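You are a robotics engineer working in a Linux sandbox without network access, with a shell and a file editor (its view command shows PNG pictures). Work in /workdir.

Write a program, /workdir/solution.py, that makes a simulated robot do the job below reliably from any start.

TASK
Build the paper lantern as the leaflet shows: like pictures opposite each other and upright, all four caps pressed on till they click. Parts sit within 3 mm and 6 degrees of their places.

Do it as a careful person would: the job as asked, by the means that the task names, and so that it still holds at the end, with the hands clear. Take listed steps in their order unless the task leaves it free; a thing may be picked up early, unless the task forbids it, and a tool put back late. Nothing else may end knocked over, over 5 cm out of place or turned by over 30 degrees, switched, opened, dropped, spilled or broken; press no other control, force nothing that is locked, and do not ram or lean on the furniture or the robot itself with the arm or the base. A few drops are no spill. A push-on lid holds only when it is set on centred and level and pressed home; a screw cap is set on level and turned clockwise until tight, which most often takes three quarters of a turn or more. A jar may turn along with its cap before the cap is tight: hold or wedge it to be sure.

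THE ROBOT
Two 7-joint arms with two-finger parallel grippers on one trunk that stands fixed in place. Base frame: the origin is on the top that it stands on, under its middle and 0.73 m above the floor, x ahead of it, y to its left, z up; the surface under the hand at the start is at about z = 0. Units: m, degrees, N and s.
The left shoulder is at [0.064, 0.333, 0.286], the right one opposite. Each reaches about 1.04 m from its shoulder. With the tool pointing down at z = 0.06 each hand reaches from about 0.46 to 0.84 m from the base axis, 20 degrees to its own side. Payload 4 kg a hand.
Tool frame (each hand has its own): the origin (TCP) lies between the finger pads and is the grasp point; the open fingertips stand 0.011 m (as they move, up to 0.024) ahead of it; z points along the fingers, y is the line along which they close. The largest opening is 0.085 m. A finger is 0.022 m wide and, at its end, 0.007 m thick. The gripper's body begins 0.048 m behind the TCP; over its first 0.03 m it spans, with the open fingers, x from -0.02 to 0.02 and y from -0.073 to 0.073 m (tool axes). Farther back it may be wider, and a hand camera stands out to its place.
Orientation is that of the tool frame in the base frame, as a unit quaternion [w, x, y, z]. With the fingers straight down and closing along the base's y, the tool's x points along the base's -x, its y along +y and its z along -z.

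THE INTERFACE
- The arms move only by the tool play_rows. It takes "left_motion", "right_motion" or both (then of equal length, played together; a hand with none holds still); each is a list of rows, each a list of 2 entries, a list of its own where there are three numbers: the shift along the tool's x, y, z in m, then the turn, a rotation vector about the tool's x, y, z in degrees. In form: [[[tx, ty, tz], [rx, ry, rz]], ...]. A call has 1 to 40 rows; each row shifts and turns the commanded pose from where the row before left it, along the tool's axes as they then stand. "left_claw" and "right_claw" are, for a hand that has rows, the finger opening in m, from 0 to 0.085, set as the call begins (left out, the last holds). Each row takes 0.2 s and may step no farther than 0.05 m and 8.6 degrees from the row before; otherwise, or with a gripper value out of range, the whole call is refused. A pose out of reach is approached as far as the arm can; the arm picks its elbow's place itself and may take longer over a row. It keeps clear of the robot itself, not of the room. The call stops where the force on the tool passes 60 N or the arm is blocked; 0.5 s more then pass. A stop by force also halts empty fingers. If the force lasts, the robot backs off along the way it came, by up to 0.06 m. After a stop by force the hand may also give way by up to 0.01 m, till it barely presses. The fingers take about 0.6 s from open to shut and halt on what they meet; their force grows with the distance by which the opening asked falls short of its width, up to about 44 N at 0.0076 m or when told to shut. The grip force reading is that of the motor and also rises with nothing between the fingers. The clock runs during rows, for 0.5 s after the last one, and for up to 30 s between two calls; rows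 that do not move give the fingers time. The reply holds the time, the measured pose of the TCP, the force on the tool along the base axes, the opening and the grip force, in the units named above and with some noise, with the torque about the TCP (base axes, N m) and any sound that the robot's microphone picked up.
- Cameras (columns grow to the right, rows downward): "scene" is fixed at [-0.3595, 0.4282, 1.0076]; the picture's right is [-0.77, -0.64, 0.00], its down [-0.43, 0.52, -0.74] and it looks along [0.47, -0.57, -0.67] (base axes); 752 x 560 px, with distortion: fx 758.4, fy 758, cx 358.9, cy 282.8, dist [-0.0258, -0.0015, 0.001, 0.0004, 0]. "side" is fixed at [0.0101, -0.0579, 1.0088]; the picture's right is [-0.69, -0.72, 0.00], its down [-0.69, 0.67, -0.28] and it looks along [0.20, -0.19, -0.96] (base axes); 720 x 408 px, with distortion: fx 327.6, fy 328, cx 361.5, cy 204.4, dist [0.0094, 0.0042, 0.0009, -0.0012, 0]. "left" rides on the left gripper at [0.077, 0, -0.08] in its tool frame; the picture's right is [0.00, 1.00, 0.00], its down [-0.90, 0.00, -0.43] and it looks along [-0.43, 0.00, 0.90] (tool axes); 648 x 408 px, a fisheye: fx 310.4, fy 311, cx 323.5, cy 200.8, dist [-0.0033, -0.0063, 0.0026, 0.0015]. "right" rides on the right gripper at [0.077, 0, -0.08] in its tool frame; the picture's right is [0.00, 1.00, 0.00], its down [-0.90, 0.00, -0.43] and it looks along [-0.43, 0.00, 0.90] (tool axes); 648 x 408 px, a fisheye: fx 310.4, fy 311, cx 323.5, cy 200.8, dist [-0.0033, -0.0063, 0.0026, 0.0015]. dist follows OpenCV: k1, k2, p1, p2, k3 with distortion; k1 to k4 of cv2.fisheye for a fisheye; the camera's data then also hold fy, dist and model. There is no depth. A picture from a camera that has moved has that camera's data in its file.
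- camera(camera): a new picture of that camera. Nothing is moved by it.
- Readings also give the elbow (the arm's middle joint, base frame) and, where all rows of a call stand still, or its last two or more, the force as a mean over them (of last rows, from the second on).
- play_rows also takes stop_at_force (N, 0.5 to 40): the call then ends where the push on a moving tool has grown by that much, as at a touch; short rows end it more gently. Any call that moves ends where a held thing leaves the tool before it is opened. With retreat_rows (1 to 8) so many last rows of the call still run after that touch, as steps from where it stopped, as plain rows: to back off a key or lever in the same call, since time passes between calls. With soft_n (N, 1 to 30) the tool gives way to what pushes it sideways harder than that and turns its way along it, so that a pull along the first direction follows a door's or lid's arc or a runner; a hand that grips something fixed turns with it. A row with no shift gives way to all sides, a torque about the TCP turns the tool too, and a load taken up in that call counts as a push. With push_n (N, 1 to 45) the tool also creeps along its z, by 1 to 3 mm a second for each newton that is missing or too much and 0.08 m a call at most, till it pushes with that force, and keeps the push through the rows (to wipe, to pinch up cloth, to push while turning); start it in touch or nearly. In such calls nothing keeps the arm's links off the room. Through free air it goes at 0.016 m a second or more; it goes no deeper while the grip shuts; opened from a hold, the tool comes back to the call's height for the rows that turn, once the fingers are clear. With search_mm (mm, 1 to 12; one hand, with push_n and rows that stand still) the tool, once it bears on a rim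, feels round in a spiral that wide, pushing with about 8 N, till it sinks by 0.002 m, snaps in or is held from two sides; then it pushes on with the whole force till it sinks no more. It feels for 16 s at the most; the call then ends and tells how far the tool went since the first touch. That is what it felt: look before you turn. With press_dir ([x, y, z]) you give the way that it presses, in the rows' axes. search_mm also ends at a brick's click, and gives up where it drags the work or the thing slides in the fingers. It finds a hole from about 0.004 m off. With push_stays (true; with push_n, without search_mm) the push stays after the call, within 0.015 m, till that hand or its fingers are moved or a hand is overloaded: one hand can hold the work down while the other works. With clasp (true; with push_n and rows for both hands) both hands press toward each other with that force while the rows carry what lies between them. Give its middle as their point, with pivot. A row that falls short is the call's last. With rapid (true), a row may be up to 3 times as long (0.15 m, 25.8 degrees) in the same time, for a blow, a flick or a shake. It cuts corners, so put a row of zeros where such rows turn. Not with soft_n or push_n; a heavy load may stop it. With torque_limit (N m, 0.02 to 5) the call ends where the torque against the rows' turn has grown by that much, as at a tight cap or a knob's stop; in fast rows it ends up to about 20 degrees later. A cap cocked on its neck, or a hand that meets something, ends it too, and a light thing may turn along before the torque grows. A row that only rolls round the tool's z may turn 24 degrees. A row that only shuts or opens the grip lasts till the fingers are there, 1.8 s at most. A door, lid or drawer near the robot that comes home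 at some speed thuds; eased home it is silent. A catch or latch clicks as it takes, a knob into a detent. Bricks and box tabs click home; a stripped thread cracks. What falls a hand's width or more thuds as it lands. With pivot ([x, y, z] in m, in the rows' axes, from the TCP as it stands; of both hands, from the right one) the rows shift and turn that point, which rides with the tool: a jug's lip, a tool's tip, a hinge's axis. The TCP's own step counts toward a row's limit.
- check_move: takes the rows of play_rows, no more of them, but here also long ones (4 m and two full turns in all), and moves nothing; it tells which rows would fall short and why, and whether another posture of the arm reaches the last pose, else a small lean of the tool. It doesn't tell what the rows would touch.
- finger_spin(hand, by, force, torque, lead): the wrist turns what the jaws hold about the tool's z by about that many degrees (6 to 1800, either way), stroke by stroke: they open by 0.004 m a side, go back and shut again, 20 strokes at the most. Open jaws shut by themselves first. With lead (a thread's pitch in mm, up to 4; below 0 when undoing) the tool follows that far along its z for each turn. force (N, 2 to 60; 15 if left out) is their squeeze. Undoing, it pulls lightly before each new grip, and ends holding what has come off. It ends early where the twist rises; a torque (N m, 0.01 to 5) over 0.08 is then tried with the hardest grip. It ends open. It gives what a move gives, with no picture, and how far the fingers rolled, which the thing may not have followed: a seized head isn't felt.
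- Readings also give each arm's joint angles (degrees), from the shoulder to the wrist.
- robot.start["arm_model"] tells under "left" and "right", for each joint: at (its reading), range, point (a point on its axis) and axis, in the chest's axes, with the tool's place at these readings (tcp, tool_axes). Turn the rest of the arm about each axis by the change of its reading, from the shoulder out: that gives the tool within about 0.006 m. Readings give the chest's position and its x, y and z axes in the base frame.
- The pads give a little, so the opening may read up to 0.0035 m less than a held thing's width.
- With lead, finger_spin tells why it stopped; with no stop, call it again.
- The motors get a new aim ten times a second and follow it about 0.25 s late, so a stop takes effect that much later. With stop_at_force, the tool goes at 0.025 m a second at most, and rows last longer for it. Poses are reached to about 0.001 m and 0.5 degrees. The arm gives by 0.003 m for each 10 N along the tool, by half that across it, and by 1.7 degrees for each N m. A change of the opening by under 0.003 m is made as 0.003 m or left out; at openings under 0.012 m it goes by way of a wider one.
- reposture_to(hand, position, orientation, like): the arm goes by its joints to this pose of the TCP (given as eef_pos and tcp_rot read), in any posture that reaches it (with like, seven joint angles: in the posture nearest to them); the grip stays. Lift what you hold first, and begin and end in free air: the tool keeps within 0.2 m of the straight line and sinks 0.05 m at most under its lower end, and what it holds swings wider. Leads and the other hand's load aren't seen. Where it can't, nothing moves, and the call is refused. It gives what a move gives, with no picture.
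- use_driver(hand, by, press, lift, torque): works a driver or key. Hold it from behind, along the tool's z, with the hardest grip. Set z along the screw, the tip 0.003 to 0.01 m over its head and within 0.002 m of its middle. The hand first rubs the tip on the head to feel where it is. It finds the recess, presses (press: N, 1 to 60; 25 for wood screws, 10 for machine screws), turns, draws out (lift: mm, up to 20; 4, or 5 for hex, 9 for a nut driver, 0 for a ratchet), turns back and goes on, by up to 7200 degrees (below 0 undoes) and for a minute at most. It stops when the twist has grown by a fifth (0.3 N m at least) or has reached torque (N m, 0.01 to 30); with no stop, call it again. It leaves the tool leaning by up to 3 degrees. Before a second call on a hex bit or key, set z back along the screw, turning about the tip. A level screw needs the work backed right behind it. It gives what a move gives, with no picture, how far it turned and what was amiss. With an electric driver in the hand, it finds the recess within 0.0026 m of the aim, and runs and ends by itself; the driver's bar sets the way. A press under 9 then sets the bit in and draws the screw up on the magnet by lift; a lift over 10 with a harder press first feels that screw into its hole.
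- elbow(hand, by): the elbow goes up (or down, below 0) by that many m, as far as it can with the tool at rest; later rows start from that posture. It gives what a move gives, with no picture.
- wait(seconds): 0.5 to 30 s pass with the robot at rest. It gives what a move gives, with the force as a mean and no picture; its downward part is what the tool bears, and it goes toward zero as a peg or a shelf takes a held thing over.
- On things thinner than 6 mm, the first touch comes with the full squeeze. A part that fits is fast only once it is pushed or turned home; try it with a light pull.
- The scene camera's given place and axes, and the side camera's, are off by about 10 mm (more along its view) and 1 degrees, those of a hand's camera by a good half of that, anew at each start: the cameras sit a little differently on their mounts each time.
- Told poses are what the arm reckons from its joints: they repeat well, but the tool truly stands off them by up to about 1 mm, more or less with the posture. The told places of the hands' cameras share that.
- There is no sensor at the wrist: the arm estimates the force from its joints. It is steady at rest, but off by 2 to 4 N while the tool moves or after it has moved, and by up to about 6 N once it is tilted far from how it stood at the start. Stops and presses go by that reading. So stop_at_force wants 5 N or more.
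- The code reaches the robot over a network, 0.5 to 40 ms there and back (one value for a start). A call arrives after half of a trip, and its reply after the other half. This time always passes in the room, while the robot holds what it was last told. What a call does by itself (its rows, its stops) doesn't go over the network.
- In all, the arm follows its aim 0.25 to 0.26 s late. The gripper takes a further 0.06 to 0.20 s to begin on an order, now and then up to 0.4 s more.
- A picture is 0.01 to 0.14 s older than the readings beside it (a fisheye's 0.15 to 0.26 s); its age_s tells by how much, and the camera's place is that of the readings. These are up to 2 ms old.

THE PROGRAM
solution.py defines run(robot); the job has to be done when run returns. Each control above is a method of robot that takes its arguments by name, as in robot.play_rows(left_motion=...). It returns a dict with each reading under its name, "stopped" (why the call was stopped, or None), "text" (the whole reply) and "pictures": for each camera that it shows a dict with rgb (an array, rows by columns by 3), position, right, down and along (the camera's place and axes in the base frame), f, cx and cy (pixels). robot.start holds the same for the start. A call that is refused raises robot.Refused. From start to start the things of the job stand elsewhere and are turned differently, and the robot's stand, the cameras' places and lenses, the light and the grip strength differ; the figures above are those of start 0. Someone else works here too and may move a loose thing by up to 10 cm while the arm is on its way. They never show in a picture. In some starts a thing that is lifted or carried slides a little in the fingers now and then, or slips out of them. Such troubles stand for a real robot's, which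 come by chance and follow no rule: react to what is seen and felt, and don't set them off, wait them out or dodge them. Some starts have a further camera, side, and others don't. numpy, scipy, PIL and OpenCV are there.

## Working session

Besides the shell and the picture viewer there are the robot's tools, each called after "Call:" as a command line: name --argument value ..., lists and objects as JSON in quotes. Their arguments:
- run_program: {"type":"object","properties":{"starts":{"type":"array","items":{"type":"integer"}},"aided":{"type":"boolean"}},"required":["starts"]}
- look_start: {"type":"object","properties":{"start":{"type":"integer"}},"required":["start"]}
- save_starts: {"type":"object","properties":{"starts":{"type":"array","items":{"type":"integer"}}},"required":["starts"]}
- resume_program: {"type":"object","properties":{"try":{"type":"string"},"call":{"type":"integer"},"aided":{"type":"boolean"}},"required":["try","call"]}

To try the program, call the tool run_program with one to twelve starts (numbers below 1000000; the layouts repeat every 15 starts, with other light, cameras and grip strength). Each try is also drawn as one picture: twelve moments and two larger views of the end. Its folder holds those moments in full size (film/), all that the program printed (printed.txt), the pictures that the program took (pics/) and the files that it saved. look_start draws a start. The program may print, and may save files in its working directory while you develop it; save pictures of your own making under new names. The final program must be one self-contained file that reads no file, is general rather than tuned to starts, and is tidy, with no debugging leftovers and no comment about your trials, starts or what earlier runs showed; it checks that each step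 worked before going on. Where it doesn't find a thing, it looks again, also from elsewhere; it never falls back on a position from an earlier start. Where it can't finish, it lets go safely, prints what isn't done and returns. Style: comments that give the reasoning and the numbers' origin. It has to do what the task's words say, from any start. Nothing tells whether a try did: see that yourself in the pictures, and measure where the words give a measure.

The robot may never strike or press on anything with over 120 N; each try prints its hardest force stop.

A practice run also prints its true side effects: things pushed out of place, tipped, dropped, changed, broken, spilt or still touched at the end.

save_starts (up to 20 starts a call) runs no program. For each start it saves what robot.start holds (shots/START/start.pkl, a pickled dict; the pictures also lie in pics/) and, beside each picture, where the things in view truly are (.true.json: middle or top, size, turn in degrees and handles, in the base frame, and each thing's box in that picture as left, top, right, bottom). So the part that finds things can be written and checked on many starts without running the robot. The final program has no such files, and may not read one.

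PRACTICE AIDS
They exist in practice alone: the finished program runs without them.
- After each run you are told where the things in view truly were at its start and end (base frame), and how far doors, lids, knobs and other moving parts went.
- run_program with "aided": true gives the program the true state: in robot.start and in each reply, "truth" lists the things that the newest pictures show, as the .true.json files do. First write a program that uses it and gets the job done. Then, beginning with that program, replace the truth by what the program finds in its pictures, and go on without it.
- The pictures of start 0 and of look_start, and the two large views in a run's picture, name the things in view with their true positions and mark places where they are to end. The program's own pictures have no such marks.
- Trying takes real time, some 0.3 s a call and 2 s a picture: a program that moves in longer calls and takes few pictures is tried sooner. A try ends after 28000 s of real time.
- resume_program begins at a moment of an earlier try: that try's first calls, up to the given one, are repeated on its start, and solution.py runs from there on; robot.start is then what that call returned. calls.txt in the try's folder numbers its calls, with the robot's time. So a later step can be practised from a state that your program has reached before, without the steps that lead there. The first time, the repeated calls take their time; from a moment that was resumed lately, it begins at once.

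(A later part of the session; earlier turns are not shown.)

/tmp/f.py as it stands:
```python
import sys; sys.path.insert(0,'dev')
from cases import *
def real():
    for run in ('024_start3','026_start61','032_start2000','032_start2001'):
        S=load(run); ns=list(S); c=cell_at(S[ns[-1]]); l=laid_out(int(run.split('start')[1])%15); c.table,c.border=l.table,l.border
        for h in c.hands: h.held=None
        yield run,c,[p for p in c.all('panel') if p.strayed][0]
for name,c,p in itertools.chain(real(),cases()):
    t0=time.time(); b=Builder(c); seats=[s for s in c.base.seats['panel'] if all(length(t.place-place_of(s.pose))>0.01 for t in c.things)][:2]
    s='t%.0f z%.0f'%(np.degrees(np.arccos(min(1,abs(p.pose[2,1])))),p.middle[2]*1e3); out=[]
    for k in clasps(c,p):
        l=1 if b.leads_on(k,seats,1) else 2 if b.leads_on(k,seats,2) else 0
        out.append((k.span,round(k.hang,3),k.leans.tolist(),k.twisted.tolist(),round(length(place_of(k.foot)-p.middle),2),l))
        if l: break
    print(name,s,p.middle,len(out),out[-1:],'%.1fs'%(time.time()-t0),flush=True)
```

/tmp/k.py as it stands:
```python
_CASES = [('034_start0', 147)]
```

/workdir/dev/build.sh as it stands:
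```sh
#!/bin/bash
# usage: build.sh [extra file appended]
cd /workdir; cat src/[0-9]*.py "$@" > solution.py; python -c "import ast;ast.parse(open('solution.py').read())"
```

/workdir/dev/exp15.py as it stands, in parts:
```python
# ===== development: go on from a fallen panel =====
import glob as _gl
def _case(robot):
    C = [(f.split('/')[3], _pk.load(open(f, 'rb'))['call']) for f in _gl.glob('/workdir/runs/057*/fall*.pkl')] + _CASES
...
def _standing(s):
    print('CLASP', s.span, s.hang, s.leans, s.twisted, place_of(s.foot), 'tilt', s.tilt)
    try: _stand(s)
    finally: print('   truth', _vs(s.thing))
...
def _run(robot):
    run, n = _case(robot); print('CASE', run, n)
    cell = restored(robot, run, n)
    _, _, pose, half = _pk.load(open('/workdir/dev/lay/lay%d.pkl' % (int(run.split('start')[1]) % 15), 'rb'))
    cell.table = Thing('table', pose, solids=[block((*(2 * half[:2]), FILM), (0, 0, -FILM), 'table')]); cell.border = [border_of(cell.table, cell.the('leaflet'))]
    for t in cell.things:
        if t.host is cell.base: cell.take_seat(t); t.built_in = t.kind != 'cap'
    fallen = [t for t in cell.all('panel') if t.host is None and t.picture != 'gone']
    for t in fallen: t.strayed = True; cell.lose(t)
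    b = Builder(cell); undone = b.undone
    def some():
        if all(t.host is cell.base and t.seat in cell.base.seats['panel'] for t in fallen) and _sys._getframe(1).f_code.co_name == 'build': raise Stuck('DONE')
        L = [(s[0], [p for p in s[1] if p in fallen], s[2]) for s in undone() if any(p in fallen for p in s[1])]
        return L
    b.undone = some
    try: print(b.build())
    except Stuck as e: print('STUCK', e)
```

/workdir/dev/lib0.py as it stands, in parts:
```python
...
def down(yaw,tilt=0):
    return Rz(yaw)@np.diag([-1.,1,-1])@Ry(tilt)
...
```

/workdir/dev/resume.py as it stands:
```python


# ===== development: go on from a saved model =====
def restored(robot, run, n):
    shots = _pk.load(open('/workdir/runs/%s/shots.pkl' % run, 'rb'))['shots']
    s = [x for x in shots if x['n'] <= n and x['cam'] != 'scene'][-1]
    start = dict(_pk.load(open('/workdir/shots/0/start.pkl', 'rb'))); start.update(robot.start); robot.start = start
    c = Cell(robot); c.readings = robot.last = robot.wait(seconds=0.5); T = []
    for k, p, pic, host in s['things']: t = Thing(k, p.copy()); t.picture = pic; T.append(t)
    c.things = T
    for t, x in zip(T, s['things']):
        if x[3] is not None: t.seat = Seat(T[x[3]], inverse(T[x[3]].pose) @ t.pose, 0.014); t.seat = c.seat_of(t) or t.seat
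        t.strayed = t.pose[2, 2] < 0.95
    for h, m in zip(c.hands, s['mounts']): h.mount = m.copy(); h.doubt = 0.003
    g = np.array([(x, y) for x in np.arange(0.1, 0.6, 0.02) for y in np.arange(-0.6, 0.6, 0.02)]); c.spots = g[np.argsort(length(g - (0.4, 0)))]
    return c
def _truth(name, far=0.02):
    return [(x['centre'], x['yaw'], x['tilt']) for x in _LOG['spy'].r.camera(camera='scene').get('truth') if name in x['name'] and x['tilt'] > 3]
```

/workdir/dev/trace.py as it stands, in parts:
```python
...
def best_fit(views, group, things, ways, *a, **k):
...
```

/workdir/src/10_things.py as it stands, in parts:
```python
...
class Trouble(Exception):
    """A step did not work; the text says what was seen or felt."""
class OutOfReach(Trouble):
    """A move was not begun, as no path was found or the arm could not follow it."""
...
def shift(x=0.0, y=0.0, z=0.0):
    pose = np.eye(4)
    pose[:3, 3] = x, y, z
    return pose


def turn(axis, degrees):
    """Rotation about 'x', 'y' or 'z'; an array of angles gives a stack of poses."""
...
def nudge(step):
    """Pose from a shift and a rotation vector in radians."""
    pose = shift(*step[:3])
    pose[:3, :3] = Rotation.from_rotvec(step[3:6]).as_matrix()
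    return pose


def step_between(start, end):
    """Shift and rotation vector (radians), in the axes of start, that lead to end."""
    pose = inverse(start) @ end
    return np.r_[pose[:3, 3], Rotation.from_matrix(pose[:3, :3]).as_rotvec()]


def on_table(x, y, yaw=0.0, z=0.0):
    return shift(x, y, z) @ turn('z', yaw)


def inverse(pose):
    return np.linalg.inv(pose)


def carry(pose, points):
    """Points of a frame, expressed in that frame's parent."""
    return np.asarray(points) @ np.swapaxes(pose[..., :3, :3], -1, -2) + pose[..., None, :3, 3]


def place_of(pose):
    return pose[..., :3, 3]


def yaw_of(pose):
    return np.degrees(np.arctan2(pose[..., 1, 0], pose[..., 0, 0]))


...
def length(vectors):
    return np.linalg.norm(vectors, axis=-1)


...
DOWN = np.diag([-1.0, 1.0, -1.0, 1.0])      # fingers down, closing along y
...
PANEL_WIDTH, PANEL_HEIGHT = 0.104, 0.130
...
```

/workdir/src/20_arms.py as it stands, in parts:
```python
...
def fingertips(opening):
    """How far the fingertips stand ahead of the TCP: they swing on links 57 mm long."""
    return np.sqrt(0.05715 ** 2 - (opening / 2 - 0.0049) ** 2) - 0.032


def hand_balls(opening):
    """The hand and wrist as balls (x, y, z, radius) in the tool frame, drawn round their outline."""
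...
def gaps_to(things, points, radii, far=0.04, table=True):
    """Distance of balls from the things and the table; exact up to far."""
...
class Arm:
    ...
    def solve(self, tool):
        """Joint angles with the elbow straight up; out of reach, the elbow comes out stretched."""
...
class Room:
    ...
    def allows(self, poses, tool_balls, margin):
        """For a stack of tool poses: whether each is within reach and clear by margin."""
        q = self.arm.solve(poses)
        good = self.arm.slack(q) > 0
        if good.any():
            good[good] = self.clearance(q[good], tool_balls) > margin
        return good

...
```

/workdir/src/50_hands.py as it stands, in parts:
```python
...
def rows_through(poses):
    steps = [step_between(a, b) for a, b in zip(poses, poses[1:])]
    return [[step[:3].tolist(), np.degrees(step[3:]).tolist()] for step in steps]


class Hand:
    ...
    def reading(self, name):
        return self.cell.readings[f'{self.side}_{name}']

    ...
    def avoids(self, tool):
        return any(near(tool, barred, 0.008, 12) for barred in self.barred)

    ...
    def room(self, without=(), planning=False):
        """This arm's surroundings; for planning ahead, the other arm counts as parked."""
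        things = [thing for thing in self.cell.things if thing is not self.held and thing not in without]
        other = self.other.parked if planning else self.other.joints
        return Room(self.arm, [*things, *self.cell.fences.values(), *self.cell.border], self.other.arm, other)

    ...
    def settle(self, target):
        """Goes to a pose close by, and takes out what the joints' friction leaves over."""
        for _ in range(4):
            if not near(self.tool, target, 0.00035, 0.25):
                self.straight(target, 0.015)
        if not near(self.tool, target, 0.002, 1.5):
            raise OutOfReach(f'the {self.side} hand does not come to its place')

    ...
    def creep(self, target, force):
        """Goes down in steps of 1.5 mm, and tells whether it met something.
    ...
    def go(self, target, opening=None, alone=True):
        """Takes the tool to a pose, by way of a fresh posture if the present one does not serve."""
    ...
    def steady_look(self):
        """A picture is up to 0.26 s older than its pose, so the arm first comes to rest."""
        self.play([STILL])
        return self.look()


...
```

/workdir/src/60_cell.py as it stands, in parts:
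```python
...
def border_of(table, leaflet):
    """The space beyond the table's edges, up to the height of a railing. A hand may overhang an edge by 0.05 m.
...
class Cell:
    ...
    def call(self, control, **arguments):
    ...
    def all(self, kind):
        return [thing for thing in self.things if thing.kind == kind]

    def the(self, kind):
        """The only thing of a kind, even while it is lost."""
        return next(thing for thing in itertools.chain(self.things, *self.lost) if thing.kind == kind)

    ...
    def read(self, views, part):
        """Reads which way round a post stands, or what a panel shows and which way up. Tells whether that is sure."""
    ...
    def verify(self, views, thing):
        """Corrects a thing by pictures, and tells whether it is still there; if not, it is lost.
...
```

```bash
cd /workdir && cat > src/65_clasp.py <<'EOF'


# ----------------------------------------------------------------------------- standing a panel up

LEANS = np.arange(-50, 51, 10)      # of a clasping hand, about the line between the fingertips
APART = 0.035       # so far beside the panel, one hand can come or go without the other
FLANK = turn('z', 180) @ DOWN @ shift(0.011, 0, 0.0025 - fingertips(0))     # the tool, from where its fingers bear


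class Clasp:
    """One way to stand up a panel that has fallen flat, where no finger can get under it.

    The shut fingers of both hands press their sides on two opposite edges, near one end. The panel
    is lifted, let swing down and left standing on the table, where one hand can take it as usual.
    A hub is a pose midway between the fingertips, with x toward the left hand and z up.
    """

    def __init__(self, cell, panel, yaw, inset, flip):
        self.cell, self.thing, self.seat = cell, panel, None
        self.span, height = (PANEL_HEIGHT, PANEL_WIDTH) if yaw else (PANEL_WIDTH, PANEL_HEIGHT)
        self.hang = height - inset      # from the fingertips to the edge that it will stand on
        self.line = shift(z=PANEL_HEIGHT / 2) @ turn('y', yaw) @ shift(z=height / 2 - inset) @ turn('z', flip)
        self.standing = None            # the hub when it stands
        self.leans = self.twisted = None
        self.state = None               # hub, leans and gap as last commanded

    @property
    def tilt(self):
        """Degrees by which the panel is swung out from hanging straight down."""
        line = self.thing.pose @ self.line
        return np.degrees(np.arctan2(line[2, 1], line[2, 2]))

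    @property
    def hub(self):
        return self.thing.pose @ self.line @ turn('x', -self.tilt)

    @property
    def landing(self):
        return self.standing @ inverse(self.line)

    def tools(self, hub, leans, gap):
        return [hub @ turn('x', lean) @ turn('z', yaw) @ shift(self.span / 2 + gap) @ FLANK
                for lean, yaw in zip(leans, (0, 180))]

    # ---------------------------------------------------------------------------------- planning

    def over(self, hub):
        """A level hub over another, so high that the panel swings clear of the base and the racks."""
        return on_table(*hub[:2, 3], yaw_of(hub), max(self.hub[2, 3], self.hang) + 0.035)

    def free(self, leans, *stops):
        """For each left lean with each right one, whether both arms are free at all stops, each a hub and a gap."""
        free, balls = np.ones([len(some) for some in leans], bool), hand_balls(0)
        for hub, gap in stops:
            arms = []
            for axis, hand, tools in zip((1, 0), self.cell.hands, self.tools(hub, leans, gap)):
                allowed = hand.room([self.thing], planning=True).allows(tools, balls, 0)
                allowed &= gaps_to([self.thing], carry(tools, balls[:, :3]), balls[:, 3], table=False).min(1) > -0.002
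                free &= np.expand_dims(allowed & ~np.array([hand.avoids(tool) for tool in tools]), axis)
                arms.append(hand.arm.balls(hand.arm.solve(tools), balls))
            if free.any():
                (left, radii), (right, _) = arms
                free &= (length(left[:, None, :, None] - right[:, None]) - radii[:, None] - radii).min((2, 3)) > 0.005
        return free

    def ends_free(self, leans):
        return self.free(leans, (self.standing, 0), (self.over(self.standing), 0), (self.over(self.standing), APART))

    def places(self):
        """Gives itself once for each place, nearest first, on which it can leave the panel standing.

        There has to be room to twist the hands against each other, and to turn both by the last 20 degrees.
        """
        hub, high, grid, last = self.hub, self.over(self.hub), np.array([LEANS] * 2), -20 * np.sign(self.tilt)
        starts = self.free(grid, (shift(z=0.003) @ hub, 0.004), (shift(z=0.05) @ hub, 0.004), (high, 0), (high, APART))
        others, skin = self.cell.hands[0].room([self.thing]).things, carry(inverse(self.line), self.thing.skin())
        offsets = sorted(itertools.product(np.arange(-0.12, 0.13, 0.03), repeat=2), key=length)
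        for offset in offsets if starts.any() else ():
            swing = high @ shift(*offset)
            self.standing = shift(z=self.hang - swing[2, 3]) @ swing
            swept = [*np.linspace(high, swing, 4)[1:] @ turn('x', self.tilt), self.standing,
                     *swing @ turn('x', np.linspace(self.tilt, 0, 6))]
            if gaps_to(others, carry(np.array(swept), skin), 0, table=False).min() < 0.01:
                continue
            twists = self.free(grid, (swing, 0))
            pairs = itertools.product(
                sorted(LEANS[np.argwhere(starts & twists & self.ends_free(grid + last))], key=length),
                sorted(LEANS[np.argwhere(twists)], key=length))
            for self.leans, self.twisted in pairs:
                if abs(np.diff(self.twisted - self.leans)) == 30 and np.diff(self.twisted) * np.diff(self.leans) >= 0:
                    yield self
                    break

    # ------------------------------------------------------------------------------------ moving

    def rows(self, states):
        ways = zip(*(self.tools(*state) for state in states))
        return {f'{hand.side}_motion': rows_through(way) for hand, way in zip(self.cell.hands, ways)}

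    def move(self, hub=None, leans=None, gap=None):
        """Moves both hands as one. The arms are soft, so the squeeze is set by the gap that is asked for."""
        start = self.state
        self.state = end = tuple(old if new is None else new for old, new in zip(start, (hub, leans, gap)))
        step = step_between(start[0], end[0])
        count = int(max(length(step[:3]) / 0.008, np.degrees(length(step[3:])) / 2.5,
                        np.abs(end[1] - start[1]).max() / 3, abs(end[2] - start[2]) / 0.004))
        states = [(start[0] @ nudge(share * step), *(a + share * (b - a) for a, b in zip(start[1:], end[1:])))
                  for share in np.r_[np.linspace(0, 1, min(count, 36) + 2), 1, 1]]
        if self.cell.call('play_rows', **self.rows(states))['stopped']:
            raise Trouble(f'the hands were stopped at the panel: {self.cell.readings["stopped"]}')

    def forces(self):
        """The squeeze on the panel, and the upward push on both hands."""
        left, right = (np.array(hand.reading('contact_force')) for hand in self.cell.hands)
        return (left - right) @ self.state[0][:3, 0] / 2, (left + right)[2]

    def slack(self):
        """By how much the fingers are farther apart than the panel is wide."""
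        left, right = (place_of(hand.tool @ inverse(FLANK)) for hand in self.cell.hands)
        return (left - right) @ self.state[0][:3, 0] - self.span

    def squeeze(self, force):
        while self.forces()[0] < force or self.slack() > 0.002:
            if self.slack() < -0.004 or self.forces()[0] > 15:
                raise Trouble('the panel is not between the hands')
            self.move(gap=self.state[2] - 0.0015)

    def look(self, expected):
        """Finds how the clasped panel hangs."""
        panel, hub, views = self.thing, self.state[0], [hand.look() for hand in self.cell.hands]
        ways = [(hub @ turn('x', tilt) @ inverse(self.line), (0.001, 0.003, 0.003, 8, 2, 2), 12)
                for tilt in (expected, *range(-90, 91, 12))]
        if best_fit(views, [panel], self.cell.things, ways, ways[0][0] @ self.line, bonus=0.03) < 0.4:
            raise Trouble('the panel is not between the hands')

    def come(self):
        """Brings the hands over the panel, one after the other, and looks whether it is still there."""
        cell, swing = self.cell, self.over(self.standing)
        self.state = self.over(self.hub), self.leans, APART
        stops = [self.state, (self.hub, self.leans, 0), (swing, self.leans, 0), (swing, self.twisted, 0),
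                 (self.standing, self.leans - 20 * np.sign(self.tilt), 0)]
        try:
            for hand, tool in zip(cell.hands, self.tools(*self.state)):
                hand.go(tool, 0, alone=hand is cell.hands[0])
                hand.settle(tool)
            if 'every row is in reach' not in cell.robot.check_move(**self.rows(stops))['text']:
                raise OutOfReach('the arms cannot clasp the panel that way')
        except OutOfReach:
            for hand, tool in zip(cell.hands, self.tools(*self.state)):
                hand.barred.append(tool)
            raise
        if not cell.verify([hand.steady_look() for hand in cell.hands], self.thing):
            raise Trouble('the panel is not where it was')

    def stand_up(self):
        """Friction keeps the clasped panel from swinging down. But while the hands twist against each
        other their frictions cancel, and it sinks by about 20 degrees a stroke. It stands if it is
        set down within 2.4 degrees of upright.
        """
        self.cell.doubted = self.thing.middle
        self.come()
        high, swing = self.over(self.hub), self.over(self.standing)
        try:
            self.move(gap=0.005)
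            self.move(shift(z=0.015) @ self.hub)
            for hand, tool in zip(self.cell.hands, self.tools(self.hub, self.leans, 0.005)):
                hand.settle(shift(z=0.008) @ tool)
                hand.creep(shift(z=-0.006) @ tool, 3)
            self.state = self.hub, self.leans, 0.005
            self.squeeze(7)
            self.move(high)
            self.move(swing)
            expected = self.tilt
            for _ in range(14):
                self.look(expected)
                self.squeeze(4)
                upright = self.state[1] - self.tilt
                if abs(self.tilt) < 0.6:
                    break
                if self.ends_free(upright[:, None]).all():
                    self.move(leans=upright)
                    expected = 0
                else:
                    self.move(leans=self.twisted)
                    self.move(leans=self.leans)
                    expected = self.tilt - np.clip(self.tilt, -20, 20)
            self.move(shift(z=0.005 - self.thing.lowest) @ swing)
            free = self.forces()[1]
            while self.forces()[1] < free + 5 and self.state[0][2, 3] > self.hang - 0.012:
                self.move(shift(z=-0.001) @ self.state[0])
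            self.thing.pose = shift(z=-self.thing.lowest) @ self.thing.pose
        finally:
            self.move(gap=0.008)
            self.move(shift(z=swing[2, 3] - self.state[0][2, 3]) @ self.state[0])
            self.move(gap=APART)


def clasps(cell, panel):
    """The ways to stand a panel up: on its foot, or else on a side, from where one hand can still turn it upright."""
    for yaw, inset, flip in itertools.product((0, 90, -90), (0.02, 0.035), (0, 180)):
        yield from itertools.islice(Clasp(cell, panel, yaw, inset, flip).places(), 3)
EOF
sed -i 's/place_of(k.foot)-p.middle/(place_of(k.standing)-p.middle)[:2]/' /tmp/f.py; sed -i 's/place_of(s.foot)/place_of(s.standing)/' dev/exp15.py
python - <<'EOF'
s=open('/workdir/dev/exp15.py').read()
s=s.replace("    for t in cell.things:\n        if t.host is cell.base","    if run == '034_start0': cell.the('leaflet').pose = cell.the('leaflet').pose @ turn('z', 180); cell.border = [border_of(cell.table, cell.the('leaflet'))]\n    for t in cell.things:\n        if t.host is cell.base")
s=s.replace("import glob as _gl","import glob as _gl\nPATIENCE = 7")
open('/workdir/dev/exp15.py','w').write(s)
EOF
dev/build.sh; OPENBLAS_NUM_THREADS=1 python /tmp/f.py 2>&1 | sed 's/np.float64//g'; dev/build.sh dev/trace.py dev/resume.py dev/exp15.py /tmp/k.py
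```

```text
024_start3 t1 z3 [ 0.535 -0.155  0.003] 1 [(0.13, 0.084, [0, 0], [-20, 10], (0.03), 1)] 3.9s
026_start61 t12 z17 [ 0.272 -0.015  0.017] 1 [(0.104, 0.11, [0, -20], [20, -30], (0.1), 1)] 1.7s
032_start2000 t19 z20 [0.214 0.23  0.02 ] 0 [] 0.3s
032_start2001 t0 z3 [ 0.557 -0.098  0.003] 1 [(0.104, 0.11, [40, 0], [30, -40], (0.1), 1)] 0.9s
start30010 t10 z41 [0.366 0.143 0.041] 1 [(0.104, 0.11, [20, 0], [30, -20], (0.16), 1)] 1.6s
start30011 t10 z19 [0.332 0.003 0.019] 1 [(0.104, 0.11, [20, -20], [30, -40], (0.01), 1)] 1.0s
start30012 t1 z32 [0.347 0.144 0.032] 1 [(0.104, 0.11, [20, 0], [10, -40], (0.08), 1)] 2.0s
start30013 t6 z9 [ 0.038 -0.628  0.009] 0 [] 0.2s
start30020 t71 z73 [0.249 0.209 0.073] 0 [] 0.4s
start30021 t1 z4 [ 0.15  -0.014  0.004] 1 [(0.104, 0.11, [0, -20], [20, -30], (0.04), 1)] 2.2s
start30022 t2 z31 [0.24  0.214 0.031] 0 [] 0.4s
start30030 t0 z3 [ 0.617 -0.153  0.003] 1 [(0.104, 0.11, [-20, 0], [-30, 20], (0.05), 1)] 1.0s
start30031 t3 z7 [ 0.552 -0.126  0.007] 16 [(0.13, 0.069, [20, -40], [10, -20], (0.06), 2)] 21.0s
start30040 t14 z19 [-0.022 -0.203  0.019] 0 [] 0.3s
start30041 t0 z3 [0.314 0.15  0.003] 1 [(0.104, 0.11, [0, -30], [20, -40], (0.15), 1)] 4.3s
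start30060 t1 z4 [ 0.335 -0.228  0.004] 0 [] 9.6s
start30061 t11 z19 [0.51  0.004 0.019] 1 [(0.13, 0.084, [0, 40], [-10, 0], (0.04), 2)] 1.9s
start30070 t90 z52 [0.145 0.21  0.052] 0 [] 0.5s
start30071 t0 z3 [0.334 0.132 0.003] 1 [(0.104, 0.095, [10, -10], [20, -30], (0.09), 1)] 2.3s
start30072 t0 z3 [0.088 0.185 0.003] 0 [] 6.9s
start30073 t0 z27 [ 0.241 -0.191  0.027] 1 [(0.104, 0.11, [10, 30], [-30, 20], (0.04), 1)] 0.8s
start30074 t1 z9 [0.138 0.176 0.009] 0 [] 3.4s
```

Call:
resume_program --try "057_start3003" --call 504 --aided true

```text
start 3003: the program ran to its end; ended at 1148 s after 345 calls; force stops 0; side effects: none; picture: runs/063_start3003/film.png
truly, at the start (base frame, m): lantern base middle [0.468, 0.016, 0.013], turned 157.0 degrees; battery candle middle [0.621, -0.165, 0.036], turned -122.0 degrees; grooved post middle [0.37, 0.16, 0.095], turned 90.0 degrees; grooved post middle [0.37, 0.21, 0.095], turned -180.0 degrees; grooved post middle [0.37, 0.26, 0.095], turned 90.0 degrees; grooved post middle [0.37, 0.31, 0.095], turned 0.0 degrees; toadstool panel middle [0.506, -0.322, 0.071], turned 57.0 degrees; fir panel middle [0.468, -0.297, 0.071], turned 57.0 degrees; toadstool panel middle [0.393, -0.249, 0.071], turned 57.0 degrees; fir panel middle [0.431, -0.273, 0.071], turned 57.0 degrees; crown frame middle [0.51, 0.35, 0.006], turned 96.0 degrees; post cap middle [0.639, 0.172, 0.011], turned 50.0 degrees; post cap middle [0.618, -0.009, 0.011], turned 107.0 degrees; post cap middle [0.409, -0.129, 0.011], turned -164.0 degrees; post cap middle [0.636, 0.055, 0.011], turned 165.0 degrees; panel rack middle [0.451, -0.286, 0.014], turned 57.0 degrees
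truly, at the end (base frame, m): lantern base middle [0.468, 0.016, 0.013], turned 157.0 degrees; battery candle middle [0.469, 0.016, 0.052], turned -86.0 degrees; grooved post middle [0.498, -0.061, 0.097], turned 64.0 degrees; grooved post middle [0.438, 0.091, 0.097], turned -114.0 degrees; grooved post middle [0.544, 0.046, 0.097], turned 157.0 degrees; grooved post middle [0.391, -0.014, 0.097], turned -23.0 degrees; toadstool panel middle [0.54, -0.151, 0.016], turned 59.0 degrees; fir panel middle [0.465, -0.295, 0.071], turned 58.0 degrees; toadstool panel middle [0.521, -0.007, 0.091], turned 66.0 degrees; fir panel middle [0.426, -0.271, 0.071], turned 58.0 degrees; crown frame middle [0.51, 0.35, 0.006], turned 96.0 degrees; post cap middle [0.639, 0.172, 0.011], turned 50.0 degrees; post cap middle [0.618, -0.009, 0.011], turned 107.0 degrees; post cap middle [0.409, -0.129, 0.011], turned -164.0 degrees; post cap middle [0.636, 0.055, 0.011], turned 165.0 degrees; panel rack middle [0.445, -0.282, 0.014], turned 58.0 degrees
```

```bash
cd /workdir; ls; wc -l src/*.py; ls runs | tail -5; grep -v "^END\|^ *$\|find panel\|stops so far" runs/063_start3003/printed.txt | cut -c1-220 | head -120
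```

```text
__pycache__
dev
log.txt
pics
runs
shots
solution.py
src
start0
   287 src/10_things.py
   248 src/20_arms.py
   464 src/30_vision.py
   239 src/40_plans.py
   276 src/50_hands.py
   459 src/60_cell.py
   201 src/65_clasp.py
   393 src/70_job.py
  2567 total
059_start0
060_start0
061_start0
062_start0
063_start3003
CASE 057_start3003 504
    [33] confirm panel(1) 0.73 by [-0.6  0.   0. ] 0.0 err [ 0.  -0.1 -0.3] 0.1 t90 toadstool
    [33] confirm panel(1) 0.72 by [ 0.1 -0.4  0.7] 0.8 err [ 0.2 -0.5  0.4] 0.1 t90 toadstool
    [53] confirm panel(1) 0.08 by [  7.6  -1.6 -26.1] 1.4 err [  7.5  -1.7 -26. ] -1.0 t0 toadstool
    [53] confirm panel(1) 0.74 by [-7.1  1.5 26.7] 1.4 err [ 0.3 -0.3  0.7] 0.4 t0 toadstool
    [53] confirm panel(1) 0.73 by [-0.1  0.2 -0.4] 0.2 err [ 0.2 -0.1  0.3] 0.5 t0 toadstool
    [53] review panel rack(3) 0.74 by [ 1. -1. -0.] 0.1 
    [53] review base(7) 0.79 by [ 0.  -0.1  0. ] 0.0 err [-0.5  0.1  0.1] -0.5 t0 
    [53] review cap(1) 0.77 by [0.1 0.7 0. ] 0.0 err [ 0.2  1.  -0. ] -0.5 t0 
    [53] review panel(1) 0.89 by [ 0.1  0.4 -0. ] 0.3 err [-0.  -0.1 -0. ] -0.1 t0 fir
    [53] review panel(1) 0.92 by [-0.2 -0.2 -0. ] 0.2 err [ 0.8 -0.1 -0. ] -0.2 t0 fir
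    [53] review post(1) 0.88 by [-0.2 -0.2  0. ] 0.1 err [ 0.4  0.6 -0.5] -0.5 t0 
    [53] review post(1) 0.81 by [-0.2 -0.1 -0. ] 0.1 err [-0.8  1.3 -0.5] 0.5 t0 
    [53] review post(1) 0.74 by [ 0.1  0.3 -0. ] 0.0 err [-0.1  0.4 -0.5] -0.5 t0 
    [53] review post(1) 0.85 by [-0.1  0.3  0. ] 0.2 err [ 0.1  0.2 -0.5] -0.5 t0 
    [53] review candle(1) 0.78 by [ 0.4  0.1 -0.1] 0.1 err [-1.1  0.2 -0.1] -0.5 t0 
CLASP 0.104 0.11 [-20   0] [-30  20] [ 0.644 -0.199  0.11 ] tilt 89.99999984629277
    [76] come panel(1) 0.79 by [-0.4 -0.3  0. ] 0.0 err [-0.3 -0.5 -0.3] 0.1 t90 toadstool
   [77] move stand_up gap 5.0 leans [-20   0] z 0.145 F 0.5 2.2 slack 9.1
   [78] move stand_up gap 5.0 leans [-20   0] z 0.018 F -0.5 3.4 slack 9.4
   [103] move squeeze gap 3.5 leans [-20   0] z 0.003 F 1.6 12.6 slack 9.0
   [104] move squeeze gap 2.0 leans [-20   0] z 0.003 F 2.5 12.8 slack 6.9
   [105] move squeeze gap 0.5 leans [-20   0] z 0.003 F 2.7 11.3 slack 3.8
   [106] move squeeze gap -1.0 leans [-20   0] z 0.003 F 2.1 10.0 slack 0.3
   [107] move squeeze gap -2.5 leans [-20   0] z 0.003 F 3.6 10.3 slack -0.1
   [108] move squeeze gap -4.0 leans [-20   0] z 0.003 F 5.0 12.0 slack 0.0
   [109] move squeeze gap -5.5 leans [-20   0] z 0.003 F 7.0 12.9 slack -0.1
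   [110] move squeeze gap -7.0 leans [-20   0] z 0.003 F 8.1 13.1 slack -0.2
   [111] move stand_up gap -7.0 leans [-20   0] z 0.145 F 6.8 -1.0 slack -0.1
   [112] move stand_up gap -7.0 leans [-20   0] z 0.145 F 6.7 0.6 slack -0.0
    [114] look panel(1) 0.91 by [-13.2 -23.4 133.2] 6.5 err [-0.6 -0.9  0.9] 0.1 t84 toadstool
   tilt 84.1
   [115] move stand_up gap -7.0 leans [-30  20] z 0.145 F 7.2 0.6 slack 0.2
   [116] move stand_up gap -7.0 leans [-20   0] z 0.145 F 7.3 1.0 slack 0.2
    [118] look panel(1) 0.84 by [  7.1  -4.7 -20.8] 28.8 err [-0.4 -1.6  1.1] -0.9 t56 toadstool
   tilt 55.4
   [119] move stand_up gap -7.0 leans [-30  20] z 0.145 F 6.8 0.0 slack -0.5
   [120] move stand_up gap -7.0 leans [-20   0] z 0.145 F 7.0 -0.6 slack -0.1
    [122] look panel(1) 0.95 by [ 16.6  -8.7 -13.7] 28.8 err [ 0.2 -1.4  3.4] -1.0 t27 toadstool
   tilt 26.7
   [123] move stand_up gap -7.0 leans [-30  20] z 0.145 F 7.1 1.4 slack -0.4
   [124] move stand_up gap -7.0 leans [-20   0] z 0.145 F 6.9 0.0 slack -0.4
    [126] look panel(1) 0.98 by [10.4 -5.9 -2.9] 14.1 err [-0.4 -1.2  5.5] -0.2 t13 toadstool
   tilt 12.6
   [127] move stand_up gap -7.0 leans [-30  20] z 0.145 F 6.6 1.4 slack -0.2
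   [128] move stand_up gap -7.0 leans [-20   0] z 0.145 F 6.8 1.4 slack -0.2
    [130] look panel(1) 0.89 by [ 9.  -5.4  1.3] 14.0 err [-1.4 -1.6  7.8] -0.5 t1 toadstool
   tilt -1.4
   [131] move stand_up gap -7.0 leans [-30  20] z 0.145 F 6.6 1.3 slack 0.1
   [132] move stand_up gap -7.0 leans [-20   0] z 0.145 F 6.9 0.5 slack -0.2
    [134] look panel(1) 0.79 by [11.3 -5.9  2.7] 16.6 err [-3.1 -0.5  7.5] 0.6 t18 toadstool
   tilt -17.9
   [135] move stand_up gap -7.0 leans [-30  20] z 0.145 F 7.2 1.8 slack -0.4
   [136] move stand_up gap -7.0 leans [-20   0] z 0.145 F 7.2 1.1 slack -0.1
    [138] look panel(1) 0.80 by [ 0.1  0.  -0.1] 1.7 err [-3.  -0.5  6.4] 0.6 t20 toadstool
   tilt -19.6
   [139] move stand_up gap -7.0 leans [-30  20] z 0.145 F 6.5 2.4 slack 0.0
   [140] move stand_up gap -7.0 leans [-20   0] z 0.145 F 6.8 3.5 slack -0.2
    [142] look panel(1) 0.86 by [-2.9  1.4 -0.7] 2.4 err [-2.9 -0.1  7.6] 0.3 t17 toadstool
   tilt -17.3
   [143] move stand_up gap -7.0 leans [-30  20] z 0.145 F 6.9 1.2 slack -0.2
   [144] move stand_up gap -7.0 leans [-20   0] z 0.145 F 7.3 1.0 slack -0.1
    [146] look panel(1) 0.73 by [ 2.9 -1.2  1. ] 4.3 err [-3.  -0.3  7.7] 0.7 t22 toadstool
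   tilt -21.6
   [147] move stand_up gap -7.0 leans [-30  20] z 0.145 F 6.7 1.6 slack -0.2
   [148] move stand_up gap -7.0 leans [-20   0] z 0.145 F 6.2 0.4 slack 0.0
    [150] look panel(1) 0.56 by [ 2.1 -0.8  0.6] 3.5 err [-3.  -0.   7.3] 1.1 t25 toadstool
   tilt -25.1
   [151] move stand_up gap -7.0 leans [-30  20] z 0.145 F 6.2 2.5 slack -0.4
   [152] move stand_up gap -7.0 leans [-20   0] z 0.145 F 7.0 0.8 slack -0.2
    [154] look panel(1) 0.39 by [ 1.5 -0.7  1.8] 2.8 err [-2.4 -0.8  9.1] -1.7 t27 toadstool
   [155] move stand_up gap 8.0 leans [-20   0] z 0.145 F -1.7 0.1 slack 15.4
   [156] move stand_up gap 8.0 leans [-20   0] z 0.145 F -1.8 0.0 slack 15.5
   [157] move stand_up gap 35.0 leans [-20   0] z 0.145 F -1.9 2.5 slack 70.1
   truth err [ 55.6 -30.8 102.1] 3.3 t90 toadstool
Going on after this: the panel is not between the hands
  [166] t=863.3 elbow  ['right hand out of reach, approached as far as the arm can: row 1'] [0.5272, -0.1521, 0.2506] F [0.6, 0.6, 1.2] 0.0853 0.1
    [178] review panel rack(3) 0.71 by [-0.4 -0.2  0. ] 0.1 err [ 3.9 -3.2  0. ] -0.2 t0 
    [178] review base(7) 0.83 by [-0.2 -0.1  0. ] 0.2 err [-0.7 -0.   0.1] -0.7 t0 
    [178] review cap(1) 0.72 by [-0.4  0.3  0. ] 0.0 err [-0.3  0.6 -0. ] 0.3 t0 
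    [178] review cap(1) 0.84 by [ 0.  -0.4  0. ] 0.0 err [ 0.3  0.5 -0. ] -0.5 t0 
    [178] review cap(1) 0.85 by [-0.1  0.5  0. ] 0.0 err [-0.2 -0.2 -0. ] 0.1 t0 
    [178] review panel(1) 0.01 by [-0.5  0.3  0. ] 0.1 err [ 55.1 -30.5 102.1] 3.3 t90 toadstool
    [178] review panel(1) 0.93 by [-0.  0. -0.] 0.1 err [-0.4 -0.2 -0. ] -0.2 t0 fir
    [178] review panel(1) 0.86 by [ 0.1  0.3 -0. ] 0.0 err [ 0.5  0.1 -0. ] -0.3 t0 fir
    [196] confirm panel(1) 0.88 by [ 0.1  0.2 -0. ] 0.0 err [-0.9  0.3 -0.3] -0.4 t90 toadstool
CLASP 0.104 0.11 [-10  10] [-10  40] [ 0.514 -0.124  0.11 ] tilt -89.9999999999891
    [219] come panel(1) 0.71 by [ 0.1 -0.4  0. ] 0.0 err [-0.8 -0.  -0.3] -0.3 t90 toadstool
   [220] move stand_up gap 5.0 leans [-10  10] z 0.145 F 0.1 0.5 slack 10.7
   [221] move stand_up gap 5.0 leans [-10  10] z 0.018 F -0.2 1.8 slack 10.4
   [247] move squeeze gap 3.5 leans [-10  10] z 0.003 F 0.9 13.4 slack 9.4
   [248] move squeeze gap 2.0 leans [-10  10] z 0.003 F 2.6 14.4 slack 8.7
   [249] move squeeze gap 0.5 leans [-10  10] z 0.003 F 2.7 12.8 slack 6.2
   [250] move squeeze gap -1.0 leans [-10  10] z 0.003 F 3.5 13.1 slack 3.3
   [251] move squeeze gap -2.5 leans [-10  10] z 0.003 F 3.4 12.6 slack 0.1
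   [252] move squeeze gap -4.0 leans [-10  10] z 0.003 F 5.2 13.6 slack -0.0
   [253] move squeeze gap -5.5 leans [-10  10] z 0.003 F 6.6 14.7 slack -0.2
   [254] move squeeze gap -7.0 leans [-10  10] z 0.003 F 9.0 16.0 slack -0.2
   [255] move stand_up gap -7.0 leans [-10  10] z 0.145 F 7.1 -0.2 slack -0.3
   [256] move stand_up gap -7.0 leans [-10  10] z 0.145 F 7.6 1.6 slack -0.1
    [258] look panel(1) 0.73 by [-53.2  32.3 138.3] 2.2 err [-2.   0.2  1. ] -0.2 t89 toadstool
   tilt -88.5
   [259] move stand_up gap -7.0 leans [-10  40] z 0.145 F 9.6 1.6 slack -0.3
   [260] move stand_up gap -7.0 leans [-10  10] z 0.145 F 7.9 1.8 slack -0.0
    [262] look panel(1) 0.93 by [ -5.9   3.3 -20.3] 29.3 err [-2.   0.5  1.7] 0.5 t60 toadstool
   tilt -59.3
   [263] move stand_up gap -7.0 leans [-10  40] z 0.145 F 8.4 0.6 slack -0.3
   [264] move stand_up gap -7.0 leans [-10  10] z 0.145 F 7.6 1.4 slack -0.3
    [266] look panel(1) 0.95 by [-6.4  4.1 -9.6] 16.3 err [-1.3  0.5  2.1] 0.9 t44 toadstool
   tilt -43.0
   [267] move stand_up gap -7.0 leans [-10  40] z 0.145 F 8.7 0.8 slack -0.2
   [268] move stand_up gap -7.0 leans [-10  10] z 0.145 F 8.1 2.4 slack -0.2
    [270] look panel(1) 0.96 by [-1.5  0.7 -1.5] 2.4 err [-0.8  0.3  2.6] 0.5 t41 toadstool
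   tilt -40.7
   [271] move stand_up gap -7.0 leans [-10  40] z 0.145 F 8.9 2.1 slack -0.1
   [272] move stand_up gap -7.0 leans [-10  10] z 0.145 F 8.4 0.6 slack -0.2
    [274] look panel(1) 0.93 by [-0.4  0.2 -0.6] 1.3 err [-1.2 -0.5  2. ] 0.6 t40 toadstool
   tilt -39.4
   [275] move stand_up gap -7.0 leans [-10  40] z 0.145 F 8.6 0.2 slack -0.1
   [276] move stand_up gap -7.0 leans [-10  10] z 0.145 F 9.0 0.5 slack -0.3
```

```bash
cd /workdir; cat src/65_clasp.py
```

```text
# ----------------------------------------------------------------------------- standing a panel up

LEANS = np.arange(-50, 51, 10)      # of a clasping hand, about the line between the fingertips
APART = 0.035       # so far beside the panel, one hand can come or go without the other
FLANK = turn('z', 180) @ DOWN @ shift(0.011, 0, 0.0025 - fingertips(0))     # the tool, from where its fingers bear


class Clasp:
    """One way to stand up a panel that has fallen flat, where no finger can get under it.

    The shut fingers of both hands press their sides on two opposite edges, near one end. The panel
    is lifted, let swing down and left standing on the table, where one hand can take it as usual.
    A hub is a pose midway between the fingertips, with x toward the left hand and z up.
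    """

    def __init__(self, cell, panel, yaw, inset, flip):
        self.cell, self.thing, self.seat = cell, panel, None
        self.span, height = (PANEL_HEIGHT, PANEL_WIDTH) if yaw else (PANEL_WIDTH, PANEL_HEIGHT)
        self.hang = height - inset      # from the fingertips to the edge that it will stand on
        self.line = shift(z=PANEL_HEIGHT / 2) @ turn('y', yaw) @ shift(z=height / 2 - inset) @ turn('z', flip)
        self.standing = None            # the hub when it stands
        self.leans = self.twisted = None
        self.state = None               # hub, leans and gap as last commanded

    @property
    def tilt(self):
        """Degrees by which the panel is swung out from hanging straight down."""
        line = self.thing.pose @ self.line
        return np.degrees(np.arctan2(line[2, 1], line[2, 2]))

    @property
    def hub(self):
        return self.thing.pose @ self.line @ turn('x', -self.tilt)

    @property
    def landing(self):
        return self.standing @ inverse(self.line)

    def tools(self, hub, leans, gap):
        return [hub @ turn('x', lean) @ turn('z', yaw) @ shift(self.span / 2 + gap) @ FLANK
                for lean, yaw in zip(leans, (0, 180))]

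    # ---------------------------------------------------------------------------------- planning

    def over(self, hub):
        """A level hub over another, so high that the panel swings clear of the base and the racks."""
        return on_table(*hub[:2, 3], yaw_of(hub), max(self.hub[2, 3], self.hang) + 0.035)

    def free(self, leans, *stops):
        """For each left lean with each right one, whether both arms are free at all stops, each a hub and a gap."""
        free, balls = np.ones([len(some) for some in leans], bool), hand_balls(0)
        for hub, gap in stops:
            arms = []
            for axis, hand, tools in zip((1, 0), self.cell.hands, self.tools(hub, leans, gap)):
                allowed = hand.room([self.thing], planning=True).allows(tools, balls, 0)
                allowed &= gaps_to([self.thing], carry(tools, balls[:, :3]), balls[:, 3], table=False).min(1) > -0.002
                free &= np.expand_dims(allowed & ~np.array([hand.avoids(tool) for tool in tools]), axis)
                arms.append(hand.arm.balls(hand.arm.solve(tools), balls))
            if free.any():
                (left, radii), (right, _) = arms
                free &= (length(left[:, None, :, None] - right[:, None]) - radii[:, None] - radii).min((2, 3)) > 0.005
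        return free

    def ends_free(self, leans):
        return self.free(leans, (self.standing, 0), (self.over(self.standing), 0), (self.over(self.standing), APART))

    def places(self):
        """Gives itself once for each place, nearest first, on which it can leave the panel standing.

        There has to be room to twist the hands against each other, and to turn both by the last 20 degrees.
        """
        hub, high, grid, last = self.hub, self.over(self.hub), np.array([LEANS] * 2), -20 * np.sign(self.tilt)
        starts = self.free(grid, (shift(z=0.003) @ hub, 0.004), (shift(z=0.05) @ hub, 0.004), (high, 0), (high, APART))
        others, skin = self.cell.hands[0].room([self.thing]).things, carry(inverse(self.line), self.thing.skin())
        offsets = sorted(itertools.product(np.arange(-0.12, 0.13, 0.03), repeat=2), key=length)
        for offset in offsets if starts.any() else ():
            swing = high @ shift(*offset)
            self.standing = shift(z=self.hang - swing[2, 3]) @ swing
            swept = [*np.linspace(high, swing, 4)[1:] @ turn('x', self.tilt), self.standing,
                     *swing @ turn('x', np.linspace(self.tilt, 0, 6))]
            if gaps_to(others, carry(np.array(swept), skin), 0, table=False).min() < 0.01:
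                continue
            twists = self.free(grid, (swing, 0))
            pairs = itertools.product(
                sorted(LEANS[np.argwhere(starts & twists & self.ends_free(grid + last))], key=length),
                sorted(LEANS[np.argwhere(twists)], key=length))
            for self.leans, self.twisted in pairs:
                if abs(np.diff(self.twisted - self.leans)) == 30 and np.diff(self.twisted) * np.diff(self.leans) >= 0:
                    yield self
                    break

    # ------------------------------------------------------------------------------------ moving

    def rows(self, states):
        ways = zip(*(self.tools(*state) for state in states))
        return {f'{hand.side}_motion': rows_through(way) for hand, way in zip(self.cell.hands, ways)}

    def move(self, hub=None, leans=None, gap=None):
        """Moves both hands as one. The arms are soft, so the squeeze is set by the gap that is asked for."""
        start = self.state
        self.state = end = tuple(old if new is None else new for old, new in zip(start, (hub, leans, gap)))
        step = step_between(start[0], end[0])
        count = int(max(length(step[:3]) / 0.008, np.degrees(length(step[3:])) / 2.5,
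                        np.abs(end[1] - start[1]).max() / 3, abs(end[2] - start[2]) / 0.004))
        states = [(start[0] @ nudge(share * step), *(a + share * (b - a) for a, b in zip(start[1:], end[1:])))
                  for share in np.r_[np.linspace(0, 1, min(count, 36) + 2), 1, 1]]
        if self.cell.call('play_rows', **self.rows(states))['stopped']:
            raise Trouble(f'the hands were stopped at the panel: {self.cell.readings["stopped"]}')

    def forces(self):
        """The squeeze on the panel, and the upward push on both hands."""
        left, right = (np.array(hand.reading('contact_force')) for hand in self.cell.hands)
        return (left - right) @ self.state[0][:3, 0] / 2, (left + right)[2]

    def slack(self):
        """By how much the fingers are farther apart than the panel is wide."""
        left, right = (place_of(hand.tool @ inverse(FLANK)) for hand in self.cell.hands)
        return (left - right) @ self.state[0][:3, 0] - self.span

    def squeeze(self, force):
        while self.forces()[0] < force or self.slack() > 0.002:
            if self.slack() < -0.004 or self.forces()[0] > 15:
                raise Trouble('the panel is not between the hands')
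            self.move(gap=self.state[2] - 0.0015)

    def look(self, expected):
        """Finds how the clasped panel hangs."""
        panel, hub, views = self.thing, self.state[0], [hand.look() for hand in self.cell.hands]
        ways = [(hub @ turn('x', tilt) @ inverse(self.line), (0.001, 0.003, 0.003, 8, 2, 2), 12)
                for tilt in (expected, *range(-90, 91, 12))]
        if best_fit(views, [panel], self.cell.things, ways, ways[0][0] @ self.line, bonus=0.03) < 0.4:
            raise Trouble('the panel is not between the hands')

    def come(self):
        """Brings the hands over the panel, one after the other, and looks whether it is still there."""
        cell, swing = self.cell, self.over(self.standing)
        self.state = self.over(self.hub), self.leans, APART
        stops = [self.state, (self.hub, self.leans, 0), (swing, self.leans, 0), (swing, self.twisted, 0),
                 (self.standing, self.leans - 20 * np.sign(self.tilt), 0)]
        try:
            for hand, tool in zip(cell.hands, self.tools(*self.state)):
                hand.go(tool, 0, alone=hand is cell.hands[0])
                hand.settle(tool)
            if 'every row is in reach' not in cell.robot.check_move(**self.rows(stops))['text']:
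                raise OutOfReach('the arms cannot clasp the panel that way')
        except OutOfReach:
            for hand, tool in zip(cell.hands, self.tools(*self.state)):
                hand.barred.append(tool)
            raise
        if not cell.verify([hand.steady_look() for hand in cell.hands], self.thing):
            raise Trouble('the panel is not where it was')

    def stand_up(self):
        """Friction keeps the clasped panel from swinging down. But while the hands twist against each
        other their frictions cancel, and it sinks by about 20 degrees a stroke. It stands if it is
        set down within 2.4 degrees of upright.
        """
        self.cell.doubted = self.thing.middle
        self.come()
        high, swing = self.over(self.hub), self.over(self.standing)
        try:
            self.move(gap=0.005)
            self.move(shift(z=0.015) @ self.hub)
            for hand, tool in zip(self.cell.hands, self.tools(self.hub, self.leans, 0.005)):
                hand.settle(shift(z=0.008) @ tool)
                hand.creep(shift(z=-0.006) @ tool, 3)
            self.state = self.hub, self.leans, 0.005
            self.squeeze(7)
            self.move(high)
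            self.move(swing)
            expected = self.tilt
            for _ in range(14):
                self.look(expected)
                self.squeeze(4)
                upright = self.state[1] - self.tilt
                if abs(self.tilt) < 0.6:
                    break
                if self.ends_free(upright[:, None]).all():
                    self.move(leans=upright)
                    expected = 0
                else:
                    self.move(leans=self.twisted)
                    self.move(leans=self.leans)
                    expected = self.tilt - np.clip(self.tilt, -20, 20)
            self.move(shift(z=0.005 - self.thing.lowest) @ swing)
            free = self.forces()[1]
            while self.forces()[1] < free + 5 and self.state[0][2, 3] > self.hang - 0.012:
                self.move(shift(z=-0.001) @ self.state[0])
            self.thing.pose = shift(z=-self.thing.lowest) @ self.thing.pose
        finally:
            self.move(gap=0.008)
            self.move(shift(z=swing[2, 3] - self.state[0][2, 3]) @ self.state[0])
            self.move(gap=APART)


def clasps(cell, panel):
    """The ways to stand a panel up: on its foot, or else on a side, from where one hand can still turn it upright."""
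    for yaw, inset, flip in itertools.product((0, 90, -90), (0.02, 0.035), (0, 180)):
        yield from itertools.islice(Clasp(cell, panel, yaw, inset, flip).places(), 3)
```

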